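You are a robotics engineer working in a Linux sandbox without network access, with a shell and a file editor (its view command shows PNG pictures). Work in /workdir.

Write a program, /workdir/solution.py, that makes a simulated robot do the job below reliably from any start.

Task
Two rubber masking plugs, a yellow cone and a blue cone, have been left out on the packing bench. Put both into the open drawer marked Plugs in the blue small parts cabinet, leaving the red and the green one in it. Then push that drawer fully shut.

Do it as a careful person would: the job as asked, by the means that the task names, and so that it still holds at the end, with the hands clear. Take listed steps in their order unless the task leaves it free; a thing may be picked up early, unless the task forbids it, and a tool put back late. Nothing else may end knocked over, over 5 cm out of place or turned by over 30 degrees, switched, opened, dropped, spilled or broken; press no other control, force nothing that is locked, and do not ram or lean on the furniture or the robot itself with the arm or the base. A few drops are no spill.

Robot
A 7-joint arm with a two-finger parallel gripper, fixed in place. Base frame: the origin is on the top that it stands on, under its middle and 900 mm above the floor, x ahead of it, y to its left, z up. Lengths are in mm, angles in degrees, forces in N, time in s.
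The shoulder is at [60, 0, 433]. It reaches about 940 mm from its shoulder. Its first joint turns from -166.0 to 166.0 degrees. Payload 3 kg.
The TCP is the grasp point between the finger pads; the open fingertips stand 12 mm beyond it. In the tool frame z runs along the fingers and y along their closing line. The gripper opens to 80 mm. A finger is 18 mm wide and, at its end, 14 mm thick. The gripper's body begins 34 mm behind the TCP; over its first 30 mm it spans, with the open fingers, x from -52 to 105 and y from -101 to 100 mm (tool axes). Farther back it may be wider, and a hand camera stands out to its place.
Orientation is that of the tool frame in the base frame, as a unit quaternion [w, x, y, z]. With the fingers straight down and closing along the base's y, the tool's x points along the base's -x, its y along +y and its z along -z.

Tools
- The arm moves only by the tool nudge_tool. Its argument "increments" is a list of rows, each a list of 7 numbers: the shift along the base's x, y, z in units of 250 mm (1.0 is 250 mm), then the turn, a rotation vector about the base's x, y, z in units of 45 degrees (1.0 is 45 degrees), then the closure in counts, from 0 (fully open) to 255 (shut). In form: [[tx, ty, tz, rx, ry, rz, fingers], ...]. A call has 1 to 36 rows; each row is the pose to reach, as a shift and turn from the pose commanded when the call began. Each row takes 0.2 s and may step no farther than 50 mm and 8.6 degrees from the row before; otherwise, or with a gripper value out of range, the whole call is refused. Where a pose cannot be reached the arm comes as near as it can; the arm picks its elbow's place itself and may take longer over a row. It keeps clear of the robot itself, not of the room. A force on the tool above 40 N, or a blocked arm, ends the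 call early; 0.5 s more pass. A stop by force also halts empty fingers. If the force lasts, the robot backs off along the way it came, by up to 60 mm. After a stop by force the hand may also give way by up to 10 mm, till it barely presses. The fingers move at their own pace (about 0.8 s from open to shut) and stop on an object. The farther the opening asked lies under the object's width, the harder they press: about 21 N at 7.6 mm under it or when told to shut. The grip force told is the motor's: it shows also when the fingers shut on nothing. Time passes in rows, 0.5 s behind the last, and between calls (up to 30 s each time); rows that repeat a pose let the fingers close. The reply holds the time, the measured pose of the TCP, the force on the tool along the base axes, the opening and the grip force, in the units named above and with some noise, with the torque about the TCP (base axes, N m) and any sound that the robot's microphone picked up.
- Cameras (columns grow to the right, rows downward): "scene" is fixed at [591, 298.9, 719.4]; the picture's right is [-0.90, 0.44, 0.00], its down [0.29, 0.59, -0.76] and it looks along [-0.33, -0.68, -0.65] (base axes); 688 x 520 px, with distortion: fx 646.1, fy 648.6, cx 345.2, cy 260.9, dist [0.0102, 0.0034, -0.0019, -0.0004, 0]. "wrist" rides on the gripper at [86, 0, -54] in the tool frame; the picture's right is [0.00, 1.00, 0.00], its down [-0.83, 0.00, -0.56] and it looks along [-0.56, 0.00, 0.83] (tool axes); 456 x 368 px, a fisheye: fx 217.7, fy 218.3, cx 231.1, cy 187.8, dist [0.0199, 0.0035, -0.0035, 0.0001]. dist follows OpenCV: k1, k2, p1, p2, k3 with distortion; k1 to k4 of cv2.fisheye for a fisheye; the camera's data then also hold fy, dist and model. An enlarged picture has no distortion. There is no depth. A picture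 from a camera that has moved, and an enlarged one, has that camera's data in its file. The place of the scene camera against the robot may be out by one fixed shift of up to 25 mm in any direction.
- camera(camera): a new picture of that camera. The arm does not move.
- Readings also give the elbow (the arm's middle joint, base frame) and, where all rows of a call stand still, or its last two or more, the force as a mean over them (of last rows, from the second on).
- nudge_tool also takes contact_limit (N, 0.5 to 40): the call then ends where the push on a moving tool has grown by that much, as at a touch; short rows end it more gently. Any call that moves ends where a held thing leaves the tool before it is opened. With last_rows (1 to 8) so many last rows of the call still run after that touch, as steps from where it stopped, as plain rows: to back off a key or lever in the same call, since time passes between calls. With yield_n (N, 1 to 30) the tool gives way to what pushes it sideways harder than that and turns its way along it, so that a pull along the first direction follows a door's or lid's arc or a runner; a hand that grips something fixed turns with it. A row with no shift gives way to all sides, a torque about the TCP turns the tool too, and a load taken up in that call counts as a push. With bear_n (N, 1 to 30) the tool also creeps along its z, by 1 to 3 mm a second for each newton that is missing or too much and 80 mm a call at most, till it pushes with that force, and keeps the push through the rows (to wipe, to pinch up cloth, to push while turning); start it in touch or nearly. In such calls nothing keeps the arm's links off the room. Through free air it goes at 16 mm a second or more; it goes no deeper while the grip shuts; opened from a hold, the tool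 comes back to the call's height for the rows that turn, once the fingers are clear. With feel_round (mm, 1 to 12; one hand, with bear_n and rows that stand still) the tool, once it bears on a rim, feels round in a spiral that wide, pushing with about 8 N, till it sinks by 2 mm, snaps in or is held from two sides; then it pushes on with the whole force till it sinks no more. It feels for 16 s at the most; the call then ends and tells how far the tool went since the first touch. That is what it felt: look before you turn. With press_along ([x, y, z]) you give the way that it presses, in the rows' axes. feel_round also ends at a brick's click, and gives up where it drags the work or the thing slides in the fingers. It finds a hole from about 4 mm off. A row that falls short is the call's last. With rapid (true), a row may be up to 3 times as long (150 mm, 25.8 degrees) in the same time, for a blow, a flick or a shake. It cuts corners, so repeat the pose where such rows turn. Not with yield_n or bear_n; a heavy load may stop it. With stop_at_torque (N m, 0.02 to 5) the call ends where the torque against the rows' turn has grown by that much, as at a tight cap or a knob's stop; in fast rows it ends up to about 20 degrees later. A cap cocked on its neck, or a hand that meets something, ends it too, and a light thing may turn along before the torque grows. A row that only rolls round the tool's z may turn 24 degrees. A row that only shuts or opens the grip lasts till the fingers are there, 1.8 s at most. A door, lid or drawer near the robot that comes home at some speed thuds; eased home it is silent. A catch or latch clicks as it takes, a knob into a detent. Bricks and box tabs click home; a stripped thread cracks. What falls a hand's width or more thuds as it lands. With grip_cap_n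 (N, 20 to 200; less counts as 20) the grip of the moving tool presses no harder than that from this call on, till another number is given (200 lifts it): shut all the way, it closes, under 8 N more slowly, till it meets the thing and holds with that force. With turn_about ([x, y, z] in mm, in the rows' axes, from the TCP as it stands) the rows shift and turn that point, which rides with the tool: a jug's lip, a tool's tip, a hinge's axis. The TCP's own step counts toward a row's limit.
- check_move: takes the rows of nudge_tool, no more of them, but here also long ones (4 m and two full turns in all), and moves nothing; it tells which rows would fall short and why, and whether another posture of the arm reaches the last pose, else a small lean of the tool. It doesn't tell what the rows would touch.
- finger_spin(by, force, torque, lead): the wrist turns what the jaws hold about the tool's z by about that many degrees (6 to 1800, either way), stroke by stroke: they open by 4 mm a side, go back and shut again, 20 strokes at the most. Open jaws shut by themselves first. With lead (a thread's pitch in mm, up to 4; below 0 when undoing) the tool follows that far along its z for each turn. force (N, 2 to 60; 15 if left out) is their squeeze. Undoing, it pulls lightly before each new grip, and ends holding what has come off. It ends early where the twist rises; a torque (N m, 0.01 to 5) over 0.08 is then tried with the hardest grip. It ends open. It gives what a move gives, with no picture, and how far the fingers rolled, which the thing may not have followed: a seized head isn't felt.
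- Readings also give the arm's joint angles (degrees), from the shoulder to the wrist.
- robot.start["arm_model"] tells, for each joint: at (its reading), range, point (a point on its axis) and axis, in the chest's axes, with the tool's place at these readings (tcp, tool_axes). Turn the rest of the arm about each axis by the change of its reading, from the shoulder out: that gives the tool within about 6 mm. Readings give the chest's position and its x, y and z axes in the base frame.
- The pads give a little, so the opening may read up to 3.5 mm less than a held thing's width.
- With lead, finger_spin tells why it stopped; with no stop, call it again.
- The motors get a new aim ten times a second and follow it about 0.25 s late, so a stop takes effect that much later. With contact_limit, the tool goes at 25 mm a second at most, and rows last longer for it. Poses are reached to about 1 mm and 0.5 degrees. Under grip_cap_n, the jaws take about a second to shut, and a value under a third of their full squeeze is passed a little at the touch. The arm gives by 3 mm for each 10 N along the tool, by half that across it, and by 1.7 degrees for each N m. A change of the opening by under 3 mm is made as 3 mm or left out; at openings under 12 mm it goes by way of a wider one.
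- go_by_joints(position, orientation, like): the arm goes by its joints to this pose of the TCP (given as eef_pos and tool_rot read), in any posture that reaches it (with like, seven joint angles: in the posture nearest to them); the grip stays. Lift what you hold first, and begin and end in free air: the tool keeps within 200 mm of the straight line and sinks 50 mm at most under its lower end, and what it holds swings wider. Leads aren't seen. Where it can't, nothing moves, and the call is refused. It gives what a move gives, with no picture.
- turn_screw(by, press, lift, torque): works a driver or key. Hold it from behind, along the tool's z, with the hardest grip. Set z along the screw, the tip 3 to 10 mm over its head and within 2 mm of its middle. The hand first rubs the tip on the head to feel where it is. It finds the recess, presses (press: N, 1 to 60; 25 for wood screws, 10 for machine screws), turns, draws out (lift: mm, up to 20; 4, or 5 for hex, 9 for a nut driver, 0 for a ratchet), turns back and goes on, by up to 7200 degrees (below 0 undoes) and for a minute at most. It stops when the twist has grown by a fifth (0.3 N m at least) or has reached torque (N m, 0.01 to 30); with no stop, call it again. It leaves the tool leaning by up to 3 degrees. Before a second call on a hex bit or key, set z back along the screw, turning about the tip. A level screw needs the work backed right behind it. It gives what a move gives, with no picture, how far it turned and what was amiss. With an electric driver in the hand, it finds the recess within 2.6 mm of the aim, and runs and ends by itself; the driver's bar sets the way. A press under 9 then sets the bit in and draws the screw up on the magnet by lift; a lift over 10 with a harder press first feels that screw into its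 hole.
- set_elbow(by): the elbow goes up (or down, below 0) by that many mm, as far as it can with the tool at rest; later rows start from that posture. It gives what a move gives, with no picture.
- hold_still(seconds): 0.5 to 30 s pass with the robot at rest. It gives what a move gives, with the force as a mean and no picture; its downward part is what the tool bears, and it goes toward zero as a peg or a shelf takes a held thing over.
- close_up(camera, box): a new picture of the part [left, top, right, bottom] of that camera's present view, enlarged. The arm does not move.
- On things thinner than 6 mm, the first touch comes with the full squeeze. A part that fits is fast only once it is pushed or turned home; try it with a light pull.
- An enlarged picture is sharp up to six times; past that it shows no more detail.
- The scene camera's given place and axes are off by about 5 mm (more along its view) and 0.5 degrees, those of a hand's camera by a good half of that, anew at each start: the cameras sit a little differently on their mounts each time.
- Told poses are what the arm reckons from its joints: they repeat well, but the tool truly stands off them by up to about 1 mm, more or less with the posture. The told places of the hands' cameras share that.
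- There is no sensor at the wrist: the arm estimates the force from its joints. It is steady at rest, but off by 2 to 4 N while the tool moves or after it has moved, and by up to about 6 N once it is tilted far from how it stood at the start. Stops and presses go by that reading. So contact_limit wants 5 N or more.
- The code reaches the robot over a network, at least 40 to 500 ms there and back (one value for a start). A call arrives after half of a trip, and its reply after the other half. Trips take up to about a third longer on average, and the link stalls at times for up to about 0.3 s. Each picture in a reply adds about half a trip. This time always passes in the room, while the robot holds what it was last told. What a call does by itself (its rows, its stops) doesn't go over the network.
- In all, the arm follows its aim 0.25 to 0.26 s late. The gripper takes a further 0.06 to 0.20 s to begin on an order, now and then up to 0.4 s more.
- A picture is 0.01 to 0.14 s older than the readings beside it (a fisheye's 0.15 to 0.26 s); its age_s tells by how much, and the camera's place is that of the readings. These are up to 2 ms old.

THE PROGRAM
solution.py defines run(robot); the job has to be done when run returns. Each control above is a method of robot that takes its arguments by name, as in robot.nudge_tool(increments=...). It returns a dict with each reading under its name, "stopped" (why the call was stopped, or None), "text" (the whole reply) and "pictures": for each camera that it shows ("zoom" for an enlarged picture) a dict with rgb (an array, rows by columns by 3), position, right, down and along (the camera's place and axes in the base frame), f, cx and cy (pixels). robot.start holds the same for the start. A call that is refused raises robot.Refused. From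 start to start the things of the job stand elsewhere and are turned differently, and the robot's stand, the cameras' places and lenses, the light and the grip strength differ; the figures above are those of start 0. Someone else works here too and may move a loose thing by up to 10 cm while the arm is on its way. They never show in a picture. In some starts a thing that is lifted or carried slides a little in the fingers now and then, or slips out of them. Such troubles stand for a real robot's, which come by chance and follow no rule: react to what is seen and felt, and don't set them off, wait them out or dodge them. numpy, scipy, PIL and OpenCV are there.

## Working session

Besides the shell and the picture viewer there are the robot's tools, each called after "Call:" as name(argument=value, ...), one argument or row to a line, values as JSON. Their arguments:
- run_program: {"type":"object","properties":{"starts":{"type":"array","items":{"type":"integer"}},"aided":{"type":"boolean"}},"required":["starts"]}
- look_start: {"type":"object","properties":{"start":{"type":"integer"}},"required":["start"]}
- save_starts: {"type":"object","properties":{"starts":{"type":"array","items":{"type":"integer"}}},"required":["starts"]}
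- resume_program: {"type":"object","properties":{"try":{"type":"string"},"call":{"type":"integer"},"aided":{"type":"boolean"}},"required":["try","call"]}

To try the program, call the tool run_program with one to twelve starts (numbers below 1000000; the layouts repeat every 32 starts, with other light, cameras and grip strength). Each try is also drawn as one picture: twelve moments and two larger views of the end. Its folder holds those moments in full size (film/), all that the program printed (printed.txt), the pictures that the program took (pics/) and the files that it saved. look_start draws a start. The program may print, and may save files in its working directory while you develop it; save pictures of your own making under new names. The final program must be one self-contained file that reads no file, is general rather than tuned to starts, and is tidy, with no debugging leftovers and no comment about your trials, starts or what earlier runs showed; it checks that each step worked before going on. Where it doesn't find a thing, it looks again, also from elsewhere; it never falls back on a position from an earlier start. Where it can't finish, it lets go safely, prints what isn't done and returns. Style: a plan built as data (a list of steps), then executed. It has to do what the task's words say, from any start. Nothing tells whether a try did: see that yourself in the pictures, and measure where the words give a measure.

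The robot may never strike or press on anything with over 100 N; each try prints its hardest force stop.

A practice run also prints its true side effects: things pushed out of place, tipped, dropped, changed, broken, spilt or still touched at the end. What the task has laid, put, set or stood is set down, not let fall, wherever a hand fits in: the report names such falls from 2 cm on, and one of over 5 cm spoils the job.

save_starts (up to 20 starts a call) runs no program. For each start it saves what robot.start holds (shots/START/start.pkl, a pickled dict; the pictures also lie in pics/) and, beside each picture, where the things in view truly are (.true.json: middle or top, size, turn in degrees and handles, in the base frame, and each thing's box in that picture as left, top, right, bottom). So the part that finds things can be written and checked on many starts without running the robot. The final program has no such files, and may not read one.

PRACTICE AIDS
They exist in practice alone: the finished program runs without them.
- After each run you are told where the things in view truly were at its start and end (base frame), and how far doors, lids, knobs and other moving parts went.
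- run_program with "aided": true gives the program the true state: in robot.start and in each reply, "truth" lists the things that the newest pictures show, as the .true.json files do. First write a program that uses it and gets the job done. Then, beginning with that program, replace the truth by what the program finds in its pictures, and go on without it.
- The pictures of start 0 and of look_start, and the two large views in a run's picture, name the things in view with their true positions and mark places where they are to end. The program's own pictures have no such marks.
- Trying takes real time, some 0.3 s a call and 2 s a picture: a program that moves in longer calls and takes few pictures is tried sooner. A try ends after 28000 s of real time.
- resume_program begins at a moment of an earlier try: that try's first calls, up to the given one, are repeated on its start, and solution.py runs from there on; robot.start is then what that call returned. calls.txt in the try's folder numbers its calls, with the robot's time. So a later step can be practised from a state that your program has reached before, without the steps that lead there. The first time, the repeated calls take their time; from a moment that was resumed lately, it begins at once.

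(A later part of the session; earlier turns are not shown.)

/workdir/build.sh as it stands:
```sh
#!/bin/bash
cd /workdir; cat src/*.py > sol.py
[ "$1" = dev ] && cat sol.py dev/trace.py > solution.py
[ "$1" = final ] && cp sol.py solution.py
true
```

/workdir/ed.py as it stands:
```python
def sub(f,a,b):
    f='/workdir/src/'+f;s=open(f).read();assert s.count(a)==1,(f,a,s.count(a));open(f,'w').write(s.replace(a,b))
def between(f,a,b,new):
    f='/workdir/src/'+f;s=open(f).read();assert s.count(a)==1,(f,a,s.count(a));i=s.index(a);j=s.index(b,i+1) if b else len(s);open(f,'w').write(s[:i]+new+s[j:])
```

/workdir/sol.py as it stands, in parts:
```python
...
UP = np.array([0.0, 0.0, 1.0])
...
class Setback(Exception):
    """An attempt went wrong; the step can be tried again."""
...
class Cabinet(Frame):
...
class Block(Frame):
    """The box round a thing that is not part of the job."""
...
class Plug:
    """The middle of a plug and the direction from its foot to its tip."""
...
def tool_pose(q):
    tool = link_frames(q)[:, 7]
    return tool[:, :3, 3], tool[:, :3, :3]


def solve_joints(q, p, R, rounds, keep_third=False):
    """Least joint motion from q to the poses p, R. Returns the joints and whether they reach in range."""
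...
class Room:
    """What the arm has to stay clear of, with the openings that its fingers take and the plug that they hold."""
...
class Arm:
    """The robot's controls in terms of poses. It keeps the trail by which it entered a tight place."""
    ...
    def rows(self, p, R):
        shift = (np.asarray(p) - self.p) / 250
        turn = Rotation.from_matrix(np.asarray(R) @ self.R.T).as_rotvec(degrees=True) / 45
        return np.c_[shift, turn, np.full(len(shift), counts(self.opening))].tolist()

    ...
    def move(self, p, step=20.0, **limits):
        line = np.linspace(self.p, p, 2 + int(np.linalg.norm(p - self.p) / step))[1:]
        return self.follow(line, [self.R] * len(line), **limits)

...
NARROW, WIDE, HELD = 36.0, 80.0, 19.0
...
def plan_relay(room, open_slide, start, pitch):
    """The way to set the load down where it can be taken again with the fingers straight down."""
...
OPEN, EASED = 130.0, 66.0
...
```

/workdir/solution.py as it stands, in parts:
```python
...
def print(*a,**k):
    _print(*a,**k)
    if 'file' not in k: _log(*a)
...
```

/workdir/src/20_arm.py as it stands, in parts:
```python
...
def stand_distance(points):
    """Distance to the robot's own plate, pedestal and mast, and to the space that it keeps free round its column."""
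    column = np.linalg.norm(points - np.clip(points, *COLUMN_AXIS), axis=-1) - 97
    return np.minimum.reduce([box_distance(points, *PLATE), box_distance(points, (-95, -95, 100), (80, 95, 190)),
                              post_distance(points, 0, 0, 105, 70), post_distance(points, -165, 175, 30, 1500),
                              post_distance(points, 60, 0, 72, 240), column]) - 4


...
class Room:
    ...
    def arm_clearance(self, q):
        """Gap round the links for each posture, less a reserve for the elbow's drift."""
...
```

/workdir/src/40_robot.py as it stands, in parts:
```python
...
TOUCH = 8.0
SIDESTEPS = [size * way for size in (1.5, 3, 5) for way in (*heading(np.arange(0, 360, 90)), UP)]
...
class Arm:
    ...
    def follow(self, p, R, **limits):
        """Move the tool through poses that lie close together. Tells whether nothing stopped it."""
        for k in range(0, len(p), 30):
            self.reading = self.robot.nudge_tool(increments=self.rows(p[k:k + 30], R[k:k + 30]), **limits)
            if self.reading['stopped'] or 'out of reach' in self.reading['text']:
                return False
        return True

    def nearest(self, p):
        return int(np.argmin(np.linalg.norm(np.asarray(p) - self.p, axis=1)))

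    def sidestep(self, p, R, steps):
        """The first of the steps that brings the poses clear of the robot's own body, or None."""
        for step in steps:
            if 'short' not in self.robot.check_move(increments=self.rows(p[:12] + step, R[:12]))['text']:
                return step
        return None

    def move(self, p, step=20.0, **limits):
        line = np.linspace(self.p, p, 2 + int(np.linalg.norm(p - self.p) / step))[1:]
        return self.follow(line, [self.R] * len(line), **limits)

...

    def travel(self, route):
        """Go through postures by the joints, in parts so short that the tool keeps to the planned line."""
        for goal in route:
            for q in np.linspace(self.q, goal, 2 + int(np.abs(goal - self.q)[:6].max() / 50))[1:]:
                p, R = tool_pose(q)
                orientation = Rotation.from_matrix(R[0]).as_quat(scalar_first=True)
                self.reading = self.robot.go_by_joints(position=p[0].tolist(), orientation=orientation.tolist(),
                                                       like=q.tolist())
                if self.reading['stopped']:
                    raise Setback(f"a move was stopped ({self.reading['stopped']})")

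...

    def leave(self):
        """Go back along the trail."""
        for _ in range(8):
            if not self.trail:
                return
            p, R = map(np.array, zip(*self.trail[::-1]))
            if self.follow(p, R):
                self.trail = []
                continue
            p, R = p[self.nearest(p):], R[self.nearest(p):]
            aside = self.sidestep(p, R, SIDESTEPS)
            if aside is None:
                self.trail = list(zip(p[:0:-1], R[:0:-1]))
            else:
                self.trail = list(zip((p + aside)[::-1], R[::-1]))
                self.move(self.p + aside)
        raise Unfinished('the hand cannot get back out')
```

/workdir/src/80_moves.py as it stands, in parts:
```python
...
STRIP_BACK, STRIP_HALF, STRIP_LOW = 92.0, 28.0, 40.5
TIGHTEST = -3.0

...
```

```bash
cd /workdir; sed -n '/make room/,$p' runs/019_start3/log.txt | grep -v "  see\|fit_cab\|measure_sl\|find_clut" | sed -E 's/ +/ /g' | cut -c1-230 | head -90
```

```text
done: make room beside it
plan_grasp gap -2.9 m -32 [-306.4 117.8 32. ] ypr [ 89. -18. 17.] s 131 n 2/27 q [ 69. 19. 14. 169. 101. -12. -24.] 10s
plan_grasp gap -2.9 m -32 [-306.4 116.8 31.8] ypr [ 90. -18. 16.] s 66 n 2/27 q [107. 20. -21. 167. 111. 0. -24.] 7s
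 84 nudge [-266.5 91.2 126.4] w 36.0 F [-1.6, -0.5, -0.3] [ 69 19 14 169 100 -12 -23] 
 86 nudge [-293.2 107.9 74.2] w 36.0 F [-0.2, -1.4, -0.7] [ 85 29 -8 166 99 8 -21] 89.0, 224.1, 668.8]
out of reach, approached as far as the arm can: row 7 (row 7: the arm would meet the robot's body; short by 7.
 check would fall short: row 1 (row 1: the arm would meet the robot's body; short by 7.0 mm and 0.0 degrees; no clear
 check would fall short: row 1 (row 1: the arm would meet the robot's body; short by 6.0 mm and 0.0 degrees; no clear
 check would fall short: row 1 (row 1: the arm would meet the robot's body; short by 7.0 mm and 0.0 degrees; no clear
 check would fall short: row 1 (row 1: the arm would meet the robot's body; short by 8.0 mm and 0.0 degrees; no clear
 check would fall short: row 1 (row 1: the arm would meet the robot's body; short by 6.0 mm and 0.0 degrees; no clear
 check every row is in reach
 93 nudge [-293.5 105.1 74.2] w 36.0 F [-2.4, -1.4, 0.2] [ 85 29 -8 166 98 8 -21] 
 94 nudge [-299.2 105.3 69.9] w 36.0 F [-0.5, -2.8, 2.2] [ 85 31 -8 165 100 8 -23] 
 96 nudge [-297.9 109.2 65.8] w 36.0 F [0.5, -1.3, 0.6] [ 85 32 -8 165 102 10 -26] 93.0, 232.9, 658.9]
out of reach, approached as far as the arm can: row 1 (row 1: the arm would meet the robot's body; short by 4.
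 check would fall short: row 12 (row 12: the arm would meet the robot's body; short by 4.0 mm and 2.0 degrees; no cle
 check would fall short: row 12 (row 12: the arm would meet the robot's body; short by 5.0 mm and 2.0 degrees; no cle
 check would fall short: row 1, 12 (row 1: the arm would meet the robot's body; short by 14.0 mm and 3.0 degrees; no 
 check would fall short: row 1, 12 (row 1: the arm would meet the robot's body; short by 14.0 mm and 3.0 degrees; no 
 check would fall short: row 1 (row 1: the arm would meet the robot's body; short by 12.0 mm and 3.0 degrees; another
 check would fall short: row 12 (row 12: the arm would meet the robot's body; short by 4.0 mm and 2.0 degrees; no cle
 check would fall short: row 12 (row 12: the arm would meet the robot's body; short by 4.0 mm and 2.0 degrees; no cle
 check would fall short: row 1, 3, 6, 8, 9, 12 (row 1: the arm would meet the robot's body; short by 15.0 mm and 3.0 
 check would fall short: row 1, 12 (row 1: the arm would meet the robot's body; short by 14.0 mm and 3.0 degrees; no 
 setback: the hand met something on its way to the yellow plug
 106 nudge [-266.9 90.7 125.8] w 36.0 F [-0.8, -0.2, -0.4] [ 74 19 9 168 104 -11 -27] 
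 110 nudge [-20.4 199.8 190.3] w 79.8 F [-0.8, -0.6, 0.0] [ 86 6 2 157 0 17 87] 
plan_grasp gap -2.6 m -32 [-305.1 118.6 31.9] ypr [ 88. -18. 17.] s 130 n 2/28 q [114. 22. -23. 170. 98. 1. -9.] 6s
plan_grasp gap -2.6 m -32 [-305.1 118.8 32. ] ypr [ 88. -18. 17.] s 66 n 2/29 q [115. 16. -30. 170. 111. 4. -30.] 5s
 123 nudge [-258.3 88.2 121.1] w 36.0 F [-0.7, -0.7, -1.8] [112 22 -21 170 98 0 -10] 
 125 nudge [-283.9 106.6 89.1] w 36.0 F [-1.2, 0.7, 0.9] [105 26 -22 170 88 14 -4] 35.0, 210.0, 682.0]
out of reach, approached as far as the arm can: row 6 (row 6: the arm would meet the robot's body; short by 10
 check would fall short: row 1 (row 1: the arm would meet the robot's body; short by 9.0 mm and 0.0 degrees; another 
 check would fall short: row 1 (row 1: the arm would meet the robot's body; short by 9.0 mm and 0.0 degrees; another 
 check would fall short: row 1, 2 (row 1: the arm would meet the robot's body; short by 10.0 mm and 0.0 degrees; no c
 check would fall short: row 1, 2 (row 1: the arm would meet the robot's body; short by 11.0 mm and 0.0 degrees; no c
 check would fall short: row 1, 2 (row 1: the arm would meet the robot's body; short by 9.0 mm and 0.0 degrees; anoth
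 check every row is in reach
 132 nudge [-284.3 103.3 89.2] w 36.0 F [-2.4, 0.2, -0.2] [105 27 -23 169 88 14 -4] 
 133 nudge [-300. 103.1 76.7] w 36.0 F [-0.7, -1.8, -0.8] [101 31 -22 168 96 17 -17] 
 135 nudge [-301.1 105.3 71.8] w 36.0 F [-1.2, -2.0, 1.3] [101 32 -22 167 98 18 -18] 44.0, 234.0, 660.1]
out of reach, approached as far as the arm can: row 1 (row 1: the arm would meet the robot's body; short by 5.
 check would fall short: row 1, 2 (row 1: the arm would meet the robot's body; short by 4.0 mm and 0.0 degrees; no cl
 check would fall short: row 1, 2, 3 (row 1: the arm would meet the robot's body; short by 5.0 mm and 0.0 degrees; no
 check would fall short: row 1, 2, 3, 4, 5, 6 (row 1: the arm would meet the robot's body; short by 7.0 mm and 0.0 de
 check would fall short: row 1, 2, 3 (row 1: the arm would meet the robot's body; short by 6.0 mm and 0.0 degrees; no
 check would fall short: row 1, 2, 3 (row 1: the arm would meet the robot's body; short by 4.0 mm and 0.0 degrees; an
 check every row is in reach
 142 nudge [-300.8 102.6 71.2] w 36.0 F [0.8, -1.0, -0.6] [101 32 -22 167 97 18 -18] 
 143 nudge [-300. 104.7 71.8] w 36.0 F [0.4, -1.0, 0.9] [ 52 33 16 162 108 -7 -41] stopped in row 1: the arm was blocked; the commanded pose is now the measured one 
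 setback: the hand met something on its way to the yellow plug
 144 nudge [-258.6 88.1 121.2] w 36.0 F [0.0, -2.4, -0.2] [ 90 22 -6 163 120 -8 -38] 
 148 nudge [-20. 200.2 189.6] w 79.4 F [-0.6, -1.6, 0.7] [ 62 6 24 157 -9 18 94] 
plan_grasp gap -2.4 m -31 [-304.5 117.3 31.9] ypr [ 90. -18. 16.] s 130 n 2/28 q [ 39. 23. 38. 161. 122. -25. -51.] 6s
plan_grasp gap -2.6 m -31 [-304.5 117. 31.8] ypr [ 90. -18. 16.] s 66 n 2/28 q [ 97. 23. -12. 168. 105. -2. -27.] 7s
 161 nudge [-266.6 97.8 145.9] w 36.0 F [-0.8, -0.8, -1.2] [ 41 22 36 161 124 -24 -53] 
 163 nudge [-306.5 104.7 74.7] w 36.0 F [-0.3, -0.8, 1.0] [ 63 32 10 163 107 -5 -35] 
 setback: the arm has drifted into a posture that leaves no room
 165 nudge [-266. 97.8 146. ] w 36.0 F [-1.3, -1.7, -1.8] [ 40 23 38 161 122 -25 -51] 
 171 nudge [-19.8 199.9 190.1] w 79.8 F [-2.5, -0.6, -0.2] [ 91 6 -3 157 1 17 87] 
plan_grasp gap -2.5 m -32 [-305.3 119.6 32.2] ypr [ 87. -18. 17.] s 130 n 2/28 q [ 57. 18. 26. 167. 107. -16. -28.] 6s
plan_grasp gap -2.9 m -32 [-305.3 117.7 31.7] ypr [ 89. -18. 16.] s 66 n 2/27 q [ 45. 24. 35. 168. 100. -22. -26.] 6s
 185 nudge [-252.5 96.1 135.8] w 36.4 F [-1.0, -1.1, -0.6] [ 58 18 25 167 108 -15 -28] 
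 187 nudge [-289.9 104.4 65. ] w 36.4 F [1.6, -1.2, 1.6] [ 88 32 -11 164 104 11 -28] 
 189 nudge [-301.8 115.8 39.4] w 36.4 F [0.9, -2.5, 0.7] [ 84 38 -10 162 91 16 -19] 
 190 nudge [-301.6 116.8 34.7] w 36.4 F [-1.0, -1.8, 1.2] [ 83 39 -11 162 85 18 -16] 
 191 nudge [-301.4 116.6 33.5] w 36.4 F [-2.1, -1.4, 1.2] [ 84 39 -11 161 84 19 -15] 05.1, 258.0, 627.9]
out of reach, approached as far as the arm can: row 3 (row 3: the arm would meet the robot's body; short by 3.
 check every row is in reach
 193 nudge [-301.9 115.5 33.5] w 36.4 F [-2.6, -1.5, 1.5] [ 84 39 -11 161 84 19 -15] 
 194 nudge [-303.9 117.1 33.5] w 36.4 F [0.3, -1.9, 0.6] [ 83 39 -11 162 86 18 -16] 
 195 nudge [-303.7 117.1 33.8] w 14.3 F [-2.2, -1.3, 0.9] [ 83 39 -11 162 86 18 -16] 
 196 nudge [-253.1 95.6 135.9] w 14.3 F [0.0, -0.4, -0.7] [ 62 18 20 165 113 -14 -35] 
plan_stowing gap 7.5 m 13 [ 11.9 102. 57.3] ypr [90. 0. 0.] s 130 n 2/9 q [130. 25. -44. 145. 47. 24. 44.] 2s
197 go_by_joints REFUSED it found no way there; nothing moved
 setback: it found no way there; nothing moved
plan_relay gap 18.9 m 12 [-60. 210. 21.] ypr [105. -0. -0.] s 130 n 2/7 q [123. 25. -19. 153. 68. 9. 23.] 1s
198 go_by_joints REFUSED it found no way there; nothing moved
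 setback: it found no way there; nothing moved
plan_relay gap 18.9 m 12 [-60. 210. 21.] ypr [105. -0. -0.] s 130 n 2/7 q [123. 25. -19. 153. 68. 9. 23.] 1s
199 go_by_joints REFUSED it found no way there; nothing moved
 setback: it found no way there; nothing moved
plan_relay gap 18.9 m 12 [-60. 210. 21.] ypr [105. -0. -0.] s 130 n 2/7 q [123. 25. -19. 153. 68. 9. 23.] 1s
200 go_by_joints REFUSED it found no way there; nothing moved
 setback: it found no way there; nothing moved
plan_relay gap 17.1 m 12 [-60. 210. 21.] ypr [135. -0. 0.] s 130 n 2/7 q [123. 25. -18. 153. 69. 8. -8.] 3s
201 go_by_joints REFUSED it found no way there; nothing moved
 setback: it found no way there; nothing moved
plan_relay gap 18.9 m 12 [-60. 210. 21.] ypr [105. -0. -0.] s 130 n 2/7 q [123. 25. -19. 153. 68. 9. 23.] 1s
```

```bash
cd /workdir; cat > dev/x4.py <<'EOF'

def run(robot):
    np.set_printoptions(precision=1,suppress=True,linewidth=200)
    arm=Arm(robot);arm.opening=0.0
    def go(q):
        p,R=tool_pose(q);o=Rotation.from_matrix(R[0]).as_quat(scalar_first=True)
        try:
            arm.reading=robot.go_by_joints(position=p[0].tolist(),orientation=o.tolist(),like=q.tolist());print('ok',arm.p,arm.q,arm.width);return True
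        except robot.Refused as e: print('refused',p[0],e)
    print(arm.p,arm.q)
    for k in range(6):
        q,_=solve_joints(arm.q[None],arm.p+[0,30,20],arm.R,6)
        if go(q[0]): break
        arm.move(arm.p+[0,10,12]);print('moved',arm.p,arm.q)
EOF
cat sol.py dev/x4.py > solution.py
```

```text
(no output)
```

Call:
resume_program(
  try="019_start3",
  call=196,
)

```text
start 3: the program ran to its end; ended at 392 s after 1 calls; force stops 0; side effects: masker is still touched; picture: runs/020_start3/film.png
truly, at the start (base frame, mm): masking cone middle [155.0, 106.0, 13.0], turned -20.0 degrees; parts plugs top [245.0, 413.0, 21.0], turned -90.0 degrees; masking cone middle [76.0, 293.0, 13.0], turned 0.0 degrees; plugs parts drawer middle [211.0, 413.0, 40.0], slid to 130.0 (shut 0.0, open 152.0); packing paper wad middle [-35.0, 432.0, 21.0]; size four parts drawer middle [341.0, 576.0, 298.0], slid to 0.0 (shut 0.0, open 152.0); size five parts drawer middle [341.0, 413.0, 298.0], slid to 0.0 (shut 0.0, open 152.0); shipping carton middle [10.0, 710.0, 50.0], turned -90.0 degrees; circlips parts drawer middle [341.0, 576.0, 212.0], slid to 0.0 (shut 0.0, open 152.0); rivets parts drawer middle [341.0, 413.0, 212.0], slid to 0.0 (shut 0.0, open 152.0); masking cone middle [204.0, 416.0, 34.0], turned -90.0 degrees; size three parts drawer middle [341.0, 739.0, 298.0], slid to 0.0 (shut 0.0, open 152.0); sample box middle [-20.0, 279.0, 22.0], turned -100.0 degrees; lamps parts drawer middle [341.0, 576.0, 126.0], slid to 0.0 (shut 0.0, open 152.0)
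truly, at the end (base frame, mm): masking cone middle [184.0, 191.0, 136.0], turned -16.0 degrees; parts plugs top [245.0, 413.0, 21.0], turned -90.0 degrees; masking cone middle [178.0, 381.0, 34.0], turned -79.0 degrees; plugs parts drawer middle [211.0, 413.0, 40.0], slid to 130.0 (shut 0.0, open 152.0); ties parts drawer middle [341.0, 250.0, 126.0], slid to 0.0 (shut 0.0, open 152.0); pins parts drawer middle [341.0, 250.0, 212.0], slid to 0.0 (shut 0.0, open 152.0); tips parts drawer middle [341.0, 87.0, 126.0], slid to 0.0 (shut 0.0, open 152.0); springs parts drawer middle [341.0, 87.0, 212.0], slid to 0.0 (shut 0.0, open 152.0); shims parts drawer middle [341.0, 250.0, 40.0], slid to -0.0 (shut 0.0, open 152.0); size six parts drawer middle [341.0, 250.0, 298.0], slid to -0.0 (shut 0.0, open 152.0); keys parts drawer middle [341.0, 87.0, 40.0], slid to 0.0 (shut 0.0, open 152.0); size eight parts drawer middle [341.0, 87.0, 298.0], slid to 0.0 (shut 0.0, open 152.0); sample box middle [-20.0, 279.0, 22.0], turned -100.0 degrees; masking cone middle [204.0, 416.0, 34.0], turned -90.0 degrees; masking cone middle [285.0, 412.0, 34.0], turned -93.0 degrees; clips parts drawer middle [341.0, 413.0, 126.0], slid to 0.0 (shut 0.0, open 152.0)
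truly, parts that move: plugs parts drawer slides from 0 (shut) to 152 (open) mm: 130 at the start, 130 to 130 on the way, 130 at the end; size four parts drawer slides from 0 (shut) to 152 (open) mm: 0 at the start, 0 to 0 on the way, 0 at the end; size five parts drawer slides from 0 (shut) to 152 (open) mm: 0 at the start, 0 to 0 on the way, 0 at the end; circlips parts drawer slides from 0 (shut) to 152 (open) mm: 0 at the start, 0 to 0 on the way, 0 at the end; rivets parts drawer slides from 0 (shut) to 152 (open) mm: 0 at the start, 0 to 0 on the way, 0 at the end; size three parts drawer slides from 0 (shut) to 152 (open) mm: 0 at the start, 0 to 0 on the way, 0 at the end; lamps parts drawer slides from 0 (shut) to 152 (open) mm: 0 at the start, 0 to 0 on the way, 0 at the end; size six parts drawer slides from 0 (shut) to 152 (open) mm: 0 at the start, 0 to 0 on the way, -0 at the end
[178.7 162.  135.9] [ 62.   17.9  20.5 165.4 113.1 -14.2 -34.7]
ok [178.8 192.4 156.1] [ 41.7  19.7  38.7 158.3 124.4 -23.7 -50. ] 14.3
```

```bash
cd /workdir; grep "fit_cabinet\|find_clutter" runs/019_start3/log.txt | tail -2; cat > dev/x4.py <<'EOF'

def run(robot):
    np.set_printoptions(precision=1,suppress=True,linewidth=200)
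    arm=Arm(robot);arm.opening=0.0
    def go(q):
        p,R=tool_pose(q);o=Rotation.from_matrix(R[0]).as_quat(scalar_first=True)
        try:
            arm.reading=robot.go_by_joints(position=p[0].tolist(),orientation=o.tolist(),like=q.tolist());print('ok',q,arm.p,arm.q,arm.width);return True
        except robot.Refused as e: print('refused',q,p[0],e,robot.check_move(increments=arm.rows(p,R))['text'])
    room=Room(Cabinet(272.7,415,90.3,130),(Block(-20,281,80,83,115,47),),load=Plug(np.array([0,0,8.0]), -UP), openings=(NARROW,))
    way=plan_relay(room,OPEN,arm.q,0);print(way.route)
    for goal in way.route:
        q0=arm.q
        for f in (1,.75,.5,.35,.2):
            if go(q0+f*(goal-q0)): break
        else: return
        if f<1: go(goal)
EOF
cat sol.py dev/x4.py > solution.py
```

```text
fit_cabinet (array([272.9, 415.5,  90.3, 130.4]), array([ 0. , -2.1,  0.8,  0.2, -0.2,  0.2]), np.float64(0.63))
find_clutter [[-20, 280, 81, 80, 113, 47], [-34, 436, 45, 92, 54, 38], [22, 699, 90, 234, 206, 95]]
```

Call:
resume_program(
  try="019_start3",
  call=196,
)

```text
start 3: the program ran to its end; ended at 401 s after 9 calls; force stops 0; side effects: masker is still touched; picture: runs/021_start3/film.png
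truly, at the start (base frame, mm): masking cone middle [155.0, 106.0, 13.0], turned -20.0 degrees; parts plugs top [245.0, 413.0, 21.0], turned -90.0 degrees; masking cone middle [76.0, 293.0, 13.0], turned 0.0 degrees; plugs parts drawer middle [211.0, 413.0, 40.0], slid to 130.0 (shut 0.0, open 152.0); packing paper wad middle [-35.0, 432.0, 21.0]; size four parts drawer middle [341.0, 576.0, 298.0], slid to 0.0 (shut 0.0, open 152.0); size five parts drawer middle [341.0, 413.0, 298.0], slid to 0.0 (shut 0.0, open 152.0); shipping carton middle [10.0, 710.0, 50.0], turned -90.0 degrees; circlips parts drawer middle [341.0, 576.0, 212.0], slid to 0.0 (shut 0.0, open 152.0); rivets parts drawer middle [341.0, 413.0, 212.0], slid to 0.0 (shut 0.0, open 152.0); masking cone middle [204.0, 416.0, 34.0], turned -90.0 degrees; size three parts drawer middle [341.0, 739.0, 298.0], slid to 0.0 (shut 0.0, open 152.0); sample box middle [-20.0, 279.0, 22.0], turned -100.0 degrees; lamps parts drawer middle [341.0, 576.0, 126.0], slid to 0.0 (shut 0.0, open 152.0)
truly, at the end (base frame, mm): masking cone middle [69.0, 359.0, 84.0], turned -8.0 degrees; parts plugs top [245.0, 413.0, 21.0], turned -90.0 degrees; masking cone middle [178.0, 381.0, 34.0], turned -79.0 degrees; plugs parts drawer middle [211.0, 413.0, 40.0], slid to 130.0 (shut 0.0, open 152.0); sample box middle [-20.0, 279.0, 22.0], turned -100.0 degrees; packing paper wad middle [-35.0, 432.0, 21.0]; masking cone middle [204.0, 416.0, 34.0], turned -90.0 degrees; masking cone middle [285.0, 412.0, 34.0], turned -93.0 degrees; clips parts drawer middle [341.0, 413.0, 126.0], slid to 0.0 (shut 0.0, open 152.0); ties parts drawer middle [341.0, 250.0, 126.0], slid to 0.0 (shut 0.0, open 152.0); rivets parts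 drawer middle [341.0, 413.0, 212.0], slid to 0.0 (shut 0.0, open 152.0); shims parts drawer middle [341.0, 250.0, 40.0], slid to -0.0 (shut 0.0, open 152.0); pins parts drawer middle [341.0, 250.0, 212.0], slid to 0.0 (shut 0.0, open 152.0); size five parts drawer middle [341.0, 413.0, 298.0], slid to 0.0 (shut 0.0, open 152.0); lamps parts drawer middle [341.0, 576.0, 126.0], slid to 0.0 (shut 0.0, open 152.0); size six parts drawer middle [341.0, 250.0, 298.0], slid to -0.0 (shut 0.0, open 152.0)
truly, parts that move: plugs parts drawer slides from 0 (shut) to 152 (open) mm: 130 at the start, 130 to 130 on the way, 130 at the end; size four parts drawer slides from 0 (shut) to 152 (open) mm: 0 at the start, 0 to 0 on the way, 0 at the end; size five parts drawer slides from 0 (shut) to 152 (open) mm: 0 at the start, 0 to 0 on the way, 0 at the end; circlips parts drawer slides from 0 (shut) to 152 (open) mm: 0 at the start, 0 to 0 on the way, 0 at the end; rivets parts drawer slides from 0 (shut) to 152 (open) mm: 0 at the start, 0 to 0 on the way, 0 at the end; size three parts drawer slides from 0 (shut) to 152 (open) mm: 0 at the start, 0 to 0 on the way, 0 at the end; lamps parts drawer slides from 0 (shut) to 152 (open) mm: 0 at the start, 0 to 0 on the way, 0 at the end; tips parts drawer slides from 0 (shut) to 152 (open) mm: 0 at the start, 0 to 0 on the way, 0 at the end
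[[142.2  11.4 -30.  153.2  79.8  11.9  79. ]
 [123.1  25.4 -19.8 152.5  67.6   9.   22.4]]
refused [142.2  11.4 -30.  153.2  79.8  11.9  79. ] [-30.7 392.8 183. ] it found no way there; nothing moved every row is in reach
refused [122.1  13.  -17.4 156.3  88.1   5.4  50.6] [ 52.4 359.4 158.7] it found no way there; nothing moved every row is in reach
refused [102.1  14.7  -4.8 159.3  96.4  -1.1  22.1] [118.5 303.9 141.7] it found no way there; nothing moved every row is in reach
ok [ 90.1  15.6   2.8 161.1 101.4  -5.    5.1] [147.1 264.2 136. ] [ 89.5  15.8   3.3 160.7 102.8  -5.4   3.7] 14.3
ok [142.2  11.4 -30.  153.2  79.8  11.9  79. ] [-30.7 393.1 183.3] [137.7  10.9 -25.8 153.4  78.   11.2  80.1] 14.3
ok [123.1  25.4 -19.8 152.5  67.6   9.   22.4] [ 66.2 357.4 104.1] [123.4  25.4 -20.2 152.5  67.3   9.5  22.9] 14.3
```

```bash
cd /workdir; cat > /tmp/e5.py <<'EOF'
from ed import *
sub('20_arm.py','axis=-1) - 97','axis=-1) - 100')
sub('80_moves.py','TIGHTEST = -3.0','TIGHTEST = -3.5')
between('40_robot.py','    def sidestep(self','    def move(self','''    def sidestep(self, p, R, steps):
        """The first of the steps that brings the poses clear of the robot's own body, or None."""
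        for step in steps:
            if 'short' not in self.robot.check_move(increments=self.rows(p + step, R))['text']:
                return step
        return None

''')
between('40_robot.py','    def travel(self','    def leave(self','''    def swing(self, q, tries=4):
        """One move by the joints. Where the robot finds no way, a third of it is first made row by row."""
        p, R = tool_pose(q)
        orientation = Rotation.from_matrix(R[0]).as_quat(scalar_first=True)
        try:
            self.reading = self.robot.go_by_joints(position=p[0].tolist(), orientation=orientation.tolist(),
                                                   like=q.tolist())
        except self.robot.Refused:
            rows = 1 + int(np.abs(q - self.q).sum() / 12)
            if not tries or not self.follow(*tool_pose(np.linspace(self.q, q, 3 * rows + 1)[1:rows + 1])):
                raise
            self.swing(q, tries - 1)

    def travel(self, route):
        """Go through postures by the joints, in parts so short that the tool keeps to the planned line."""
        for goal in route:
            for q in np.linspace(self.q, goal, 2 + int(np.abs(goal - self.q)[:6].max() / 50))[1:]:
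                self.swing(q)
                if self.reading['stopped']:
                    raise Setback(f"a move was stopped ({self.reading['stopped']})")

    def feel(self, room, p, R):
        """Feel along a few poses, if the links stay clear. Tells how many of them the tool has passed."""
        q = self.q[None]
        for pose in zip(p, R):
            q, _ = solve_joints(q, *pose, 3)
            if room.arm_clearance(q)[0] < -5.5:
                raise Setback('the arm has drifted into a posture that leaves no room')
        poses = [(self.p, self.R), *zip(p, R)]
        free = self.follow(p, R, contact_limit=TOUCH)
        passed = len(p) if free else min(self.nearest([pose[0] for pose in poses]), len(p) - 1)
        self.trail += poses[:passed]
        return passed

    def enter(self, room, p, R):
        """Feel along poses into a tight place, stepping aside where the robot's body is in the way."""
        done = 0
        while done < len(p):
            end = min(done + 8, len(p))
            done += self.feel(room, p[done:end], R[done:end])
            if done < end:
                part = slice(done, done + 3)
                aside = None if self.reading['stopped'] else self.sidestep(p[part], R[part], SIDESTEPS[:9])
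                if aside is None or not self.move(self.p + aside, contact_limit=TOUCH):
                    return False
                if self.feel(room, p[part] + aside, R[part]) < len(p[part]):
                    return False
                done += 3
        return True

''')
sub('40_robot.py','aside = self.sidestep(p, R, SIDESTEPS)','aside = self.sidestep(p[:6], R[:6], SIDESTEPS)')
EOF
python /tmp/e5.py; ./build.sh dev; python t_all.py 3 19 0 | cut -c1-120
```

```text
3 b gap 9.1 m 7 [-116.  194.   19.] ypr [134. -13.   9.] n 1/8 4s | stow 5.2 [-11.  98.  43.] 1/10 4s
3 y gap -2.8 m -31 [-305.  117.   32.] ypr [ 89. -18.  17.] n 2/29 5s | stow 7.0 [16. 98. 55.] 2/10 10s
    shut gap 6.5 m 10 [ -0. 186.  49.] ypr [-60. -52.   0.] n 1/6 48 1s
19 b gap 11.2 m 10 [-68. 197.  21.] ypr [90.  0.  0.] n 1/7 0s | stow 4.0 [-11.  98.  42.] 1/10 0s
19 y gap 4.5 m -17 [-264.  208.   28.] ypr [172. -57. -26.] n 2/10 4s 
    relay gap 5.8 m 1 [-159.  170.   32.] ypr [-180.  -37.   -0.] n 1/7 | stow 4.0 [17. 95. 42.] 2/12 5s
    shut gap 6.5 m 10 [ -0. 186.  49.] ypr [-60. -52.   0.] n 1/5 48 1s
0 b gap 11.2 m 12 [-148.  120.   21.] ypr [127.  -0.   0.] n 1/8 0s | stow 4.0 [-11.  98.  42.] 2/10 1s
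0 y gap 9.0 m 5 [-352.  200.   19.] ypr [-164.  -47.   -9.] n 2/8 4s 
    relay gap 14.6 m 13 [-198.  211.   19.] ypr [-165.  -47.   -0.] n 1/7 | stow 4.0 [16. 95. 42.] 1/13 4s
    shut gap 6.5 m 9 [ -0. 186.  49.] ypr [-60. -52.   0.] n 1/5 48 0s
```

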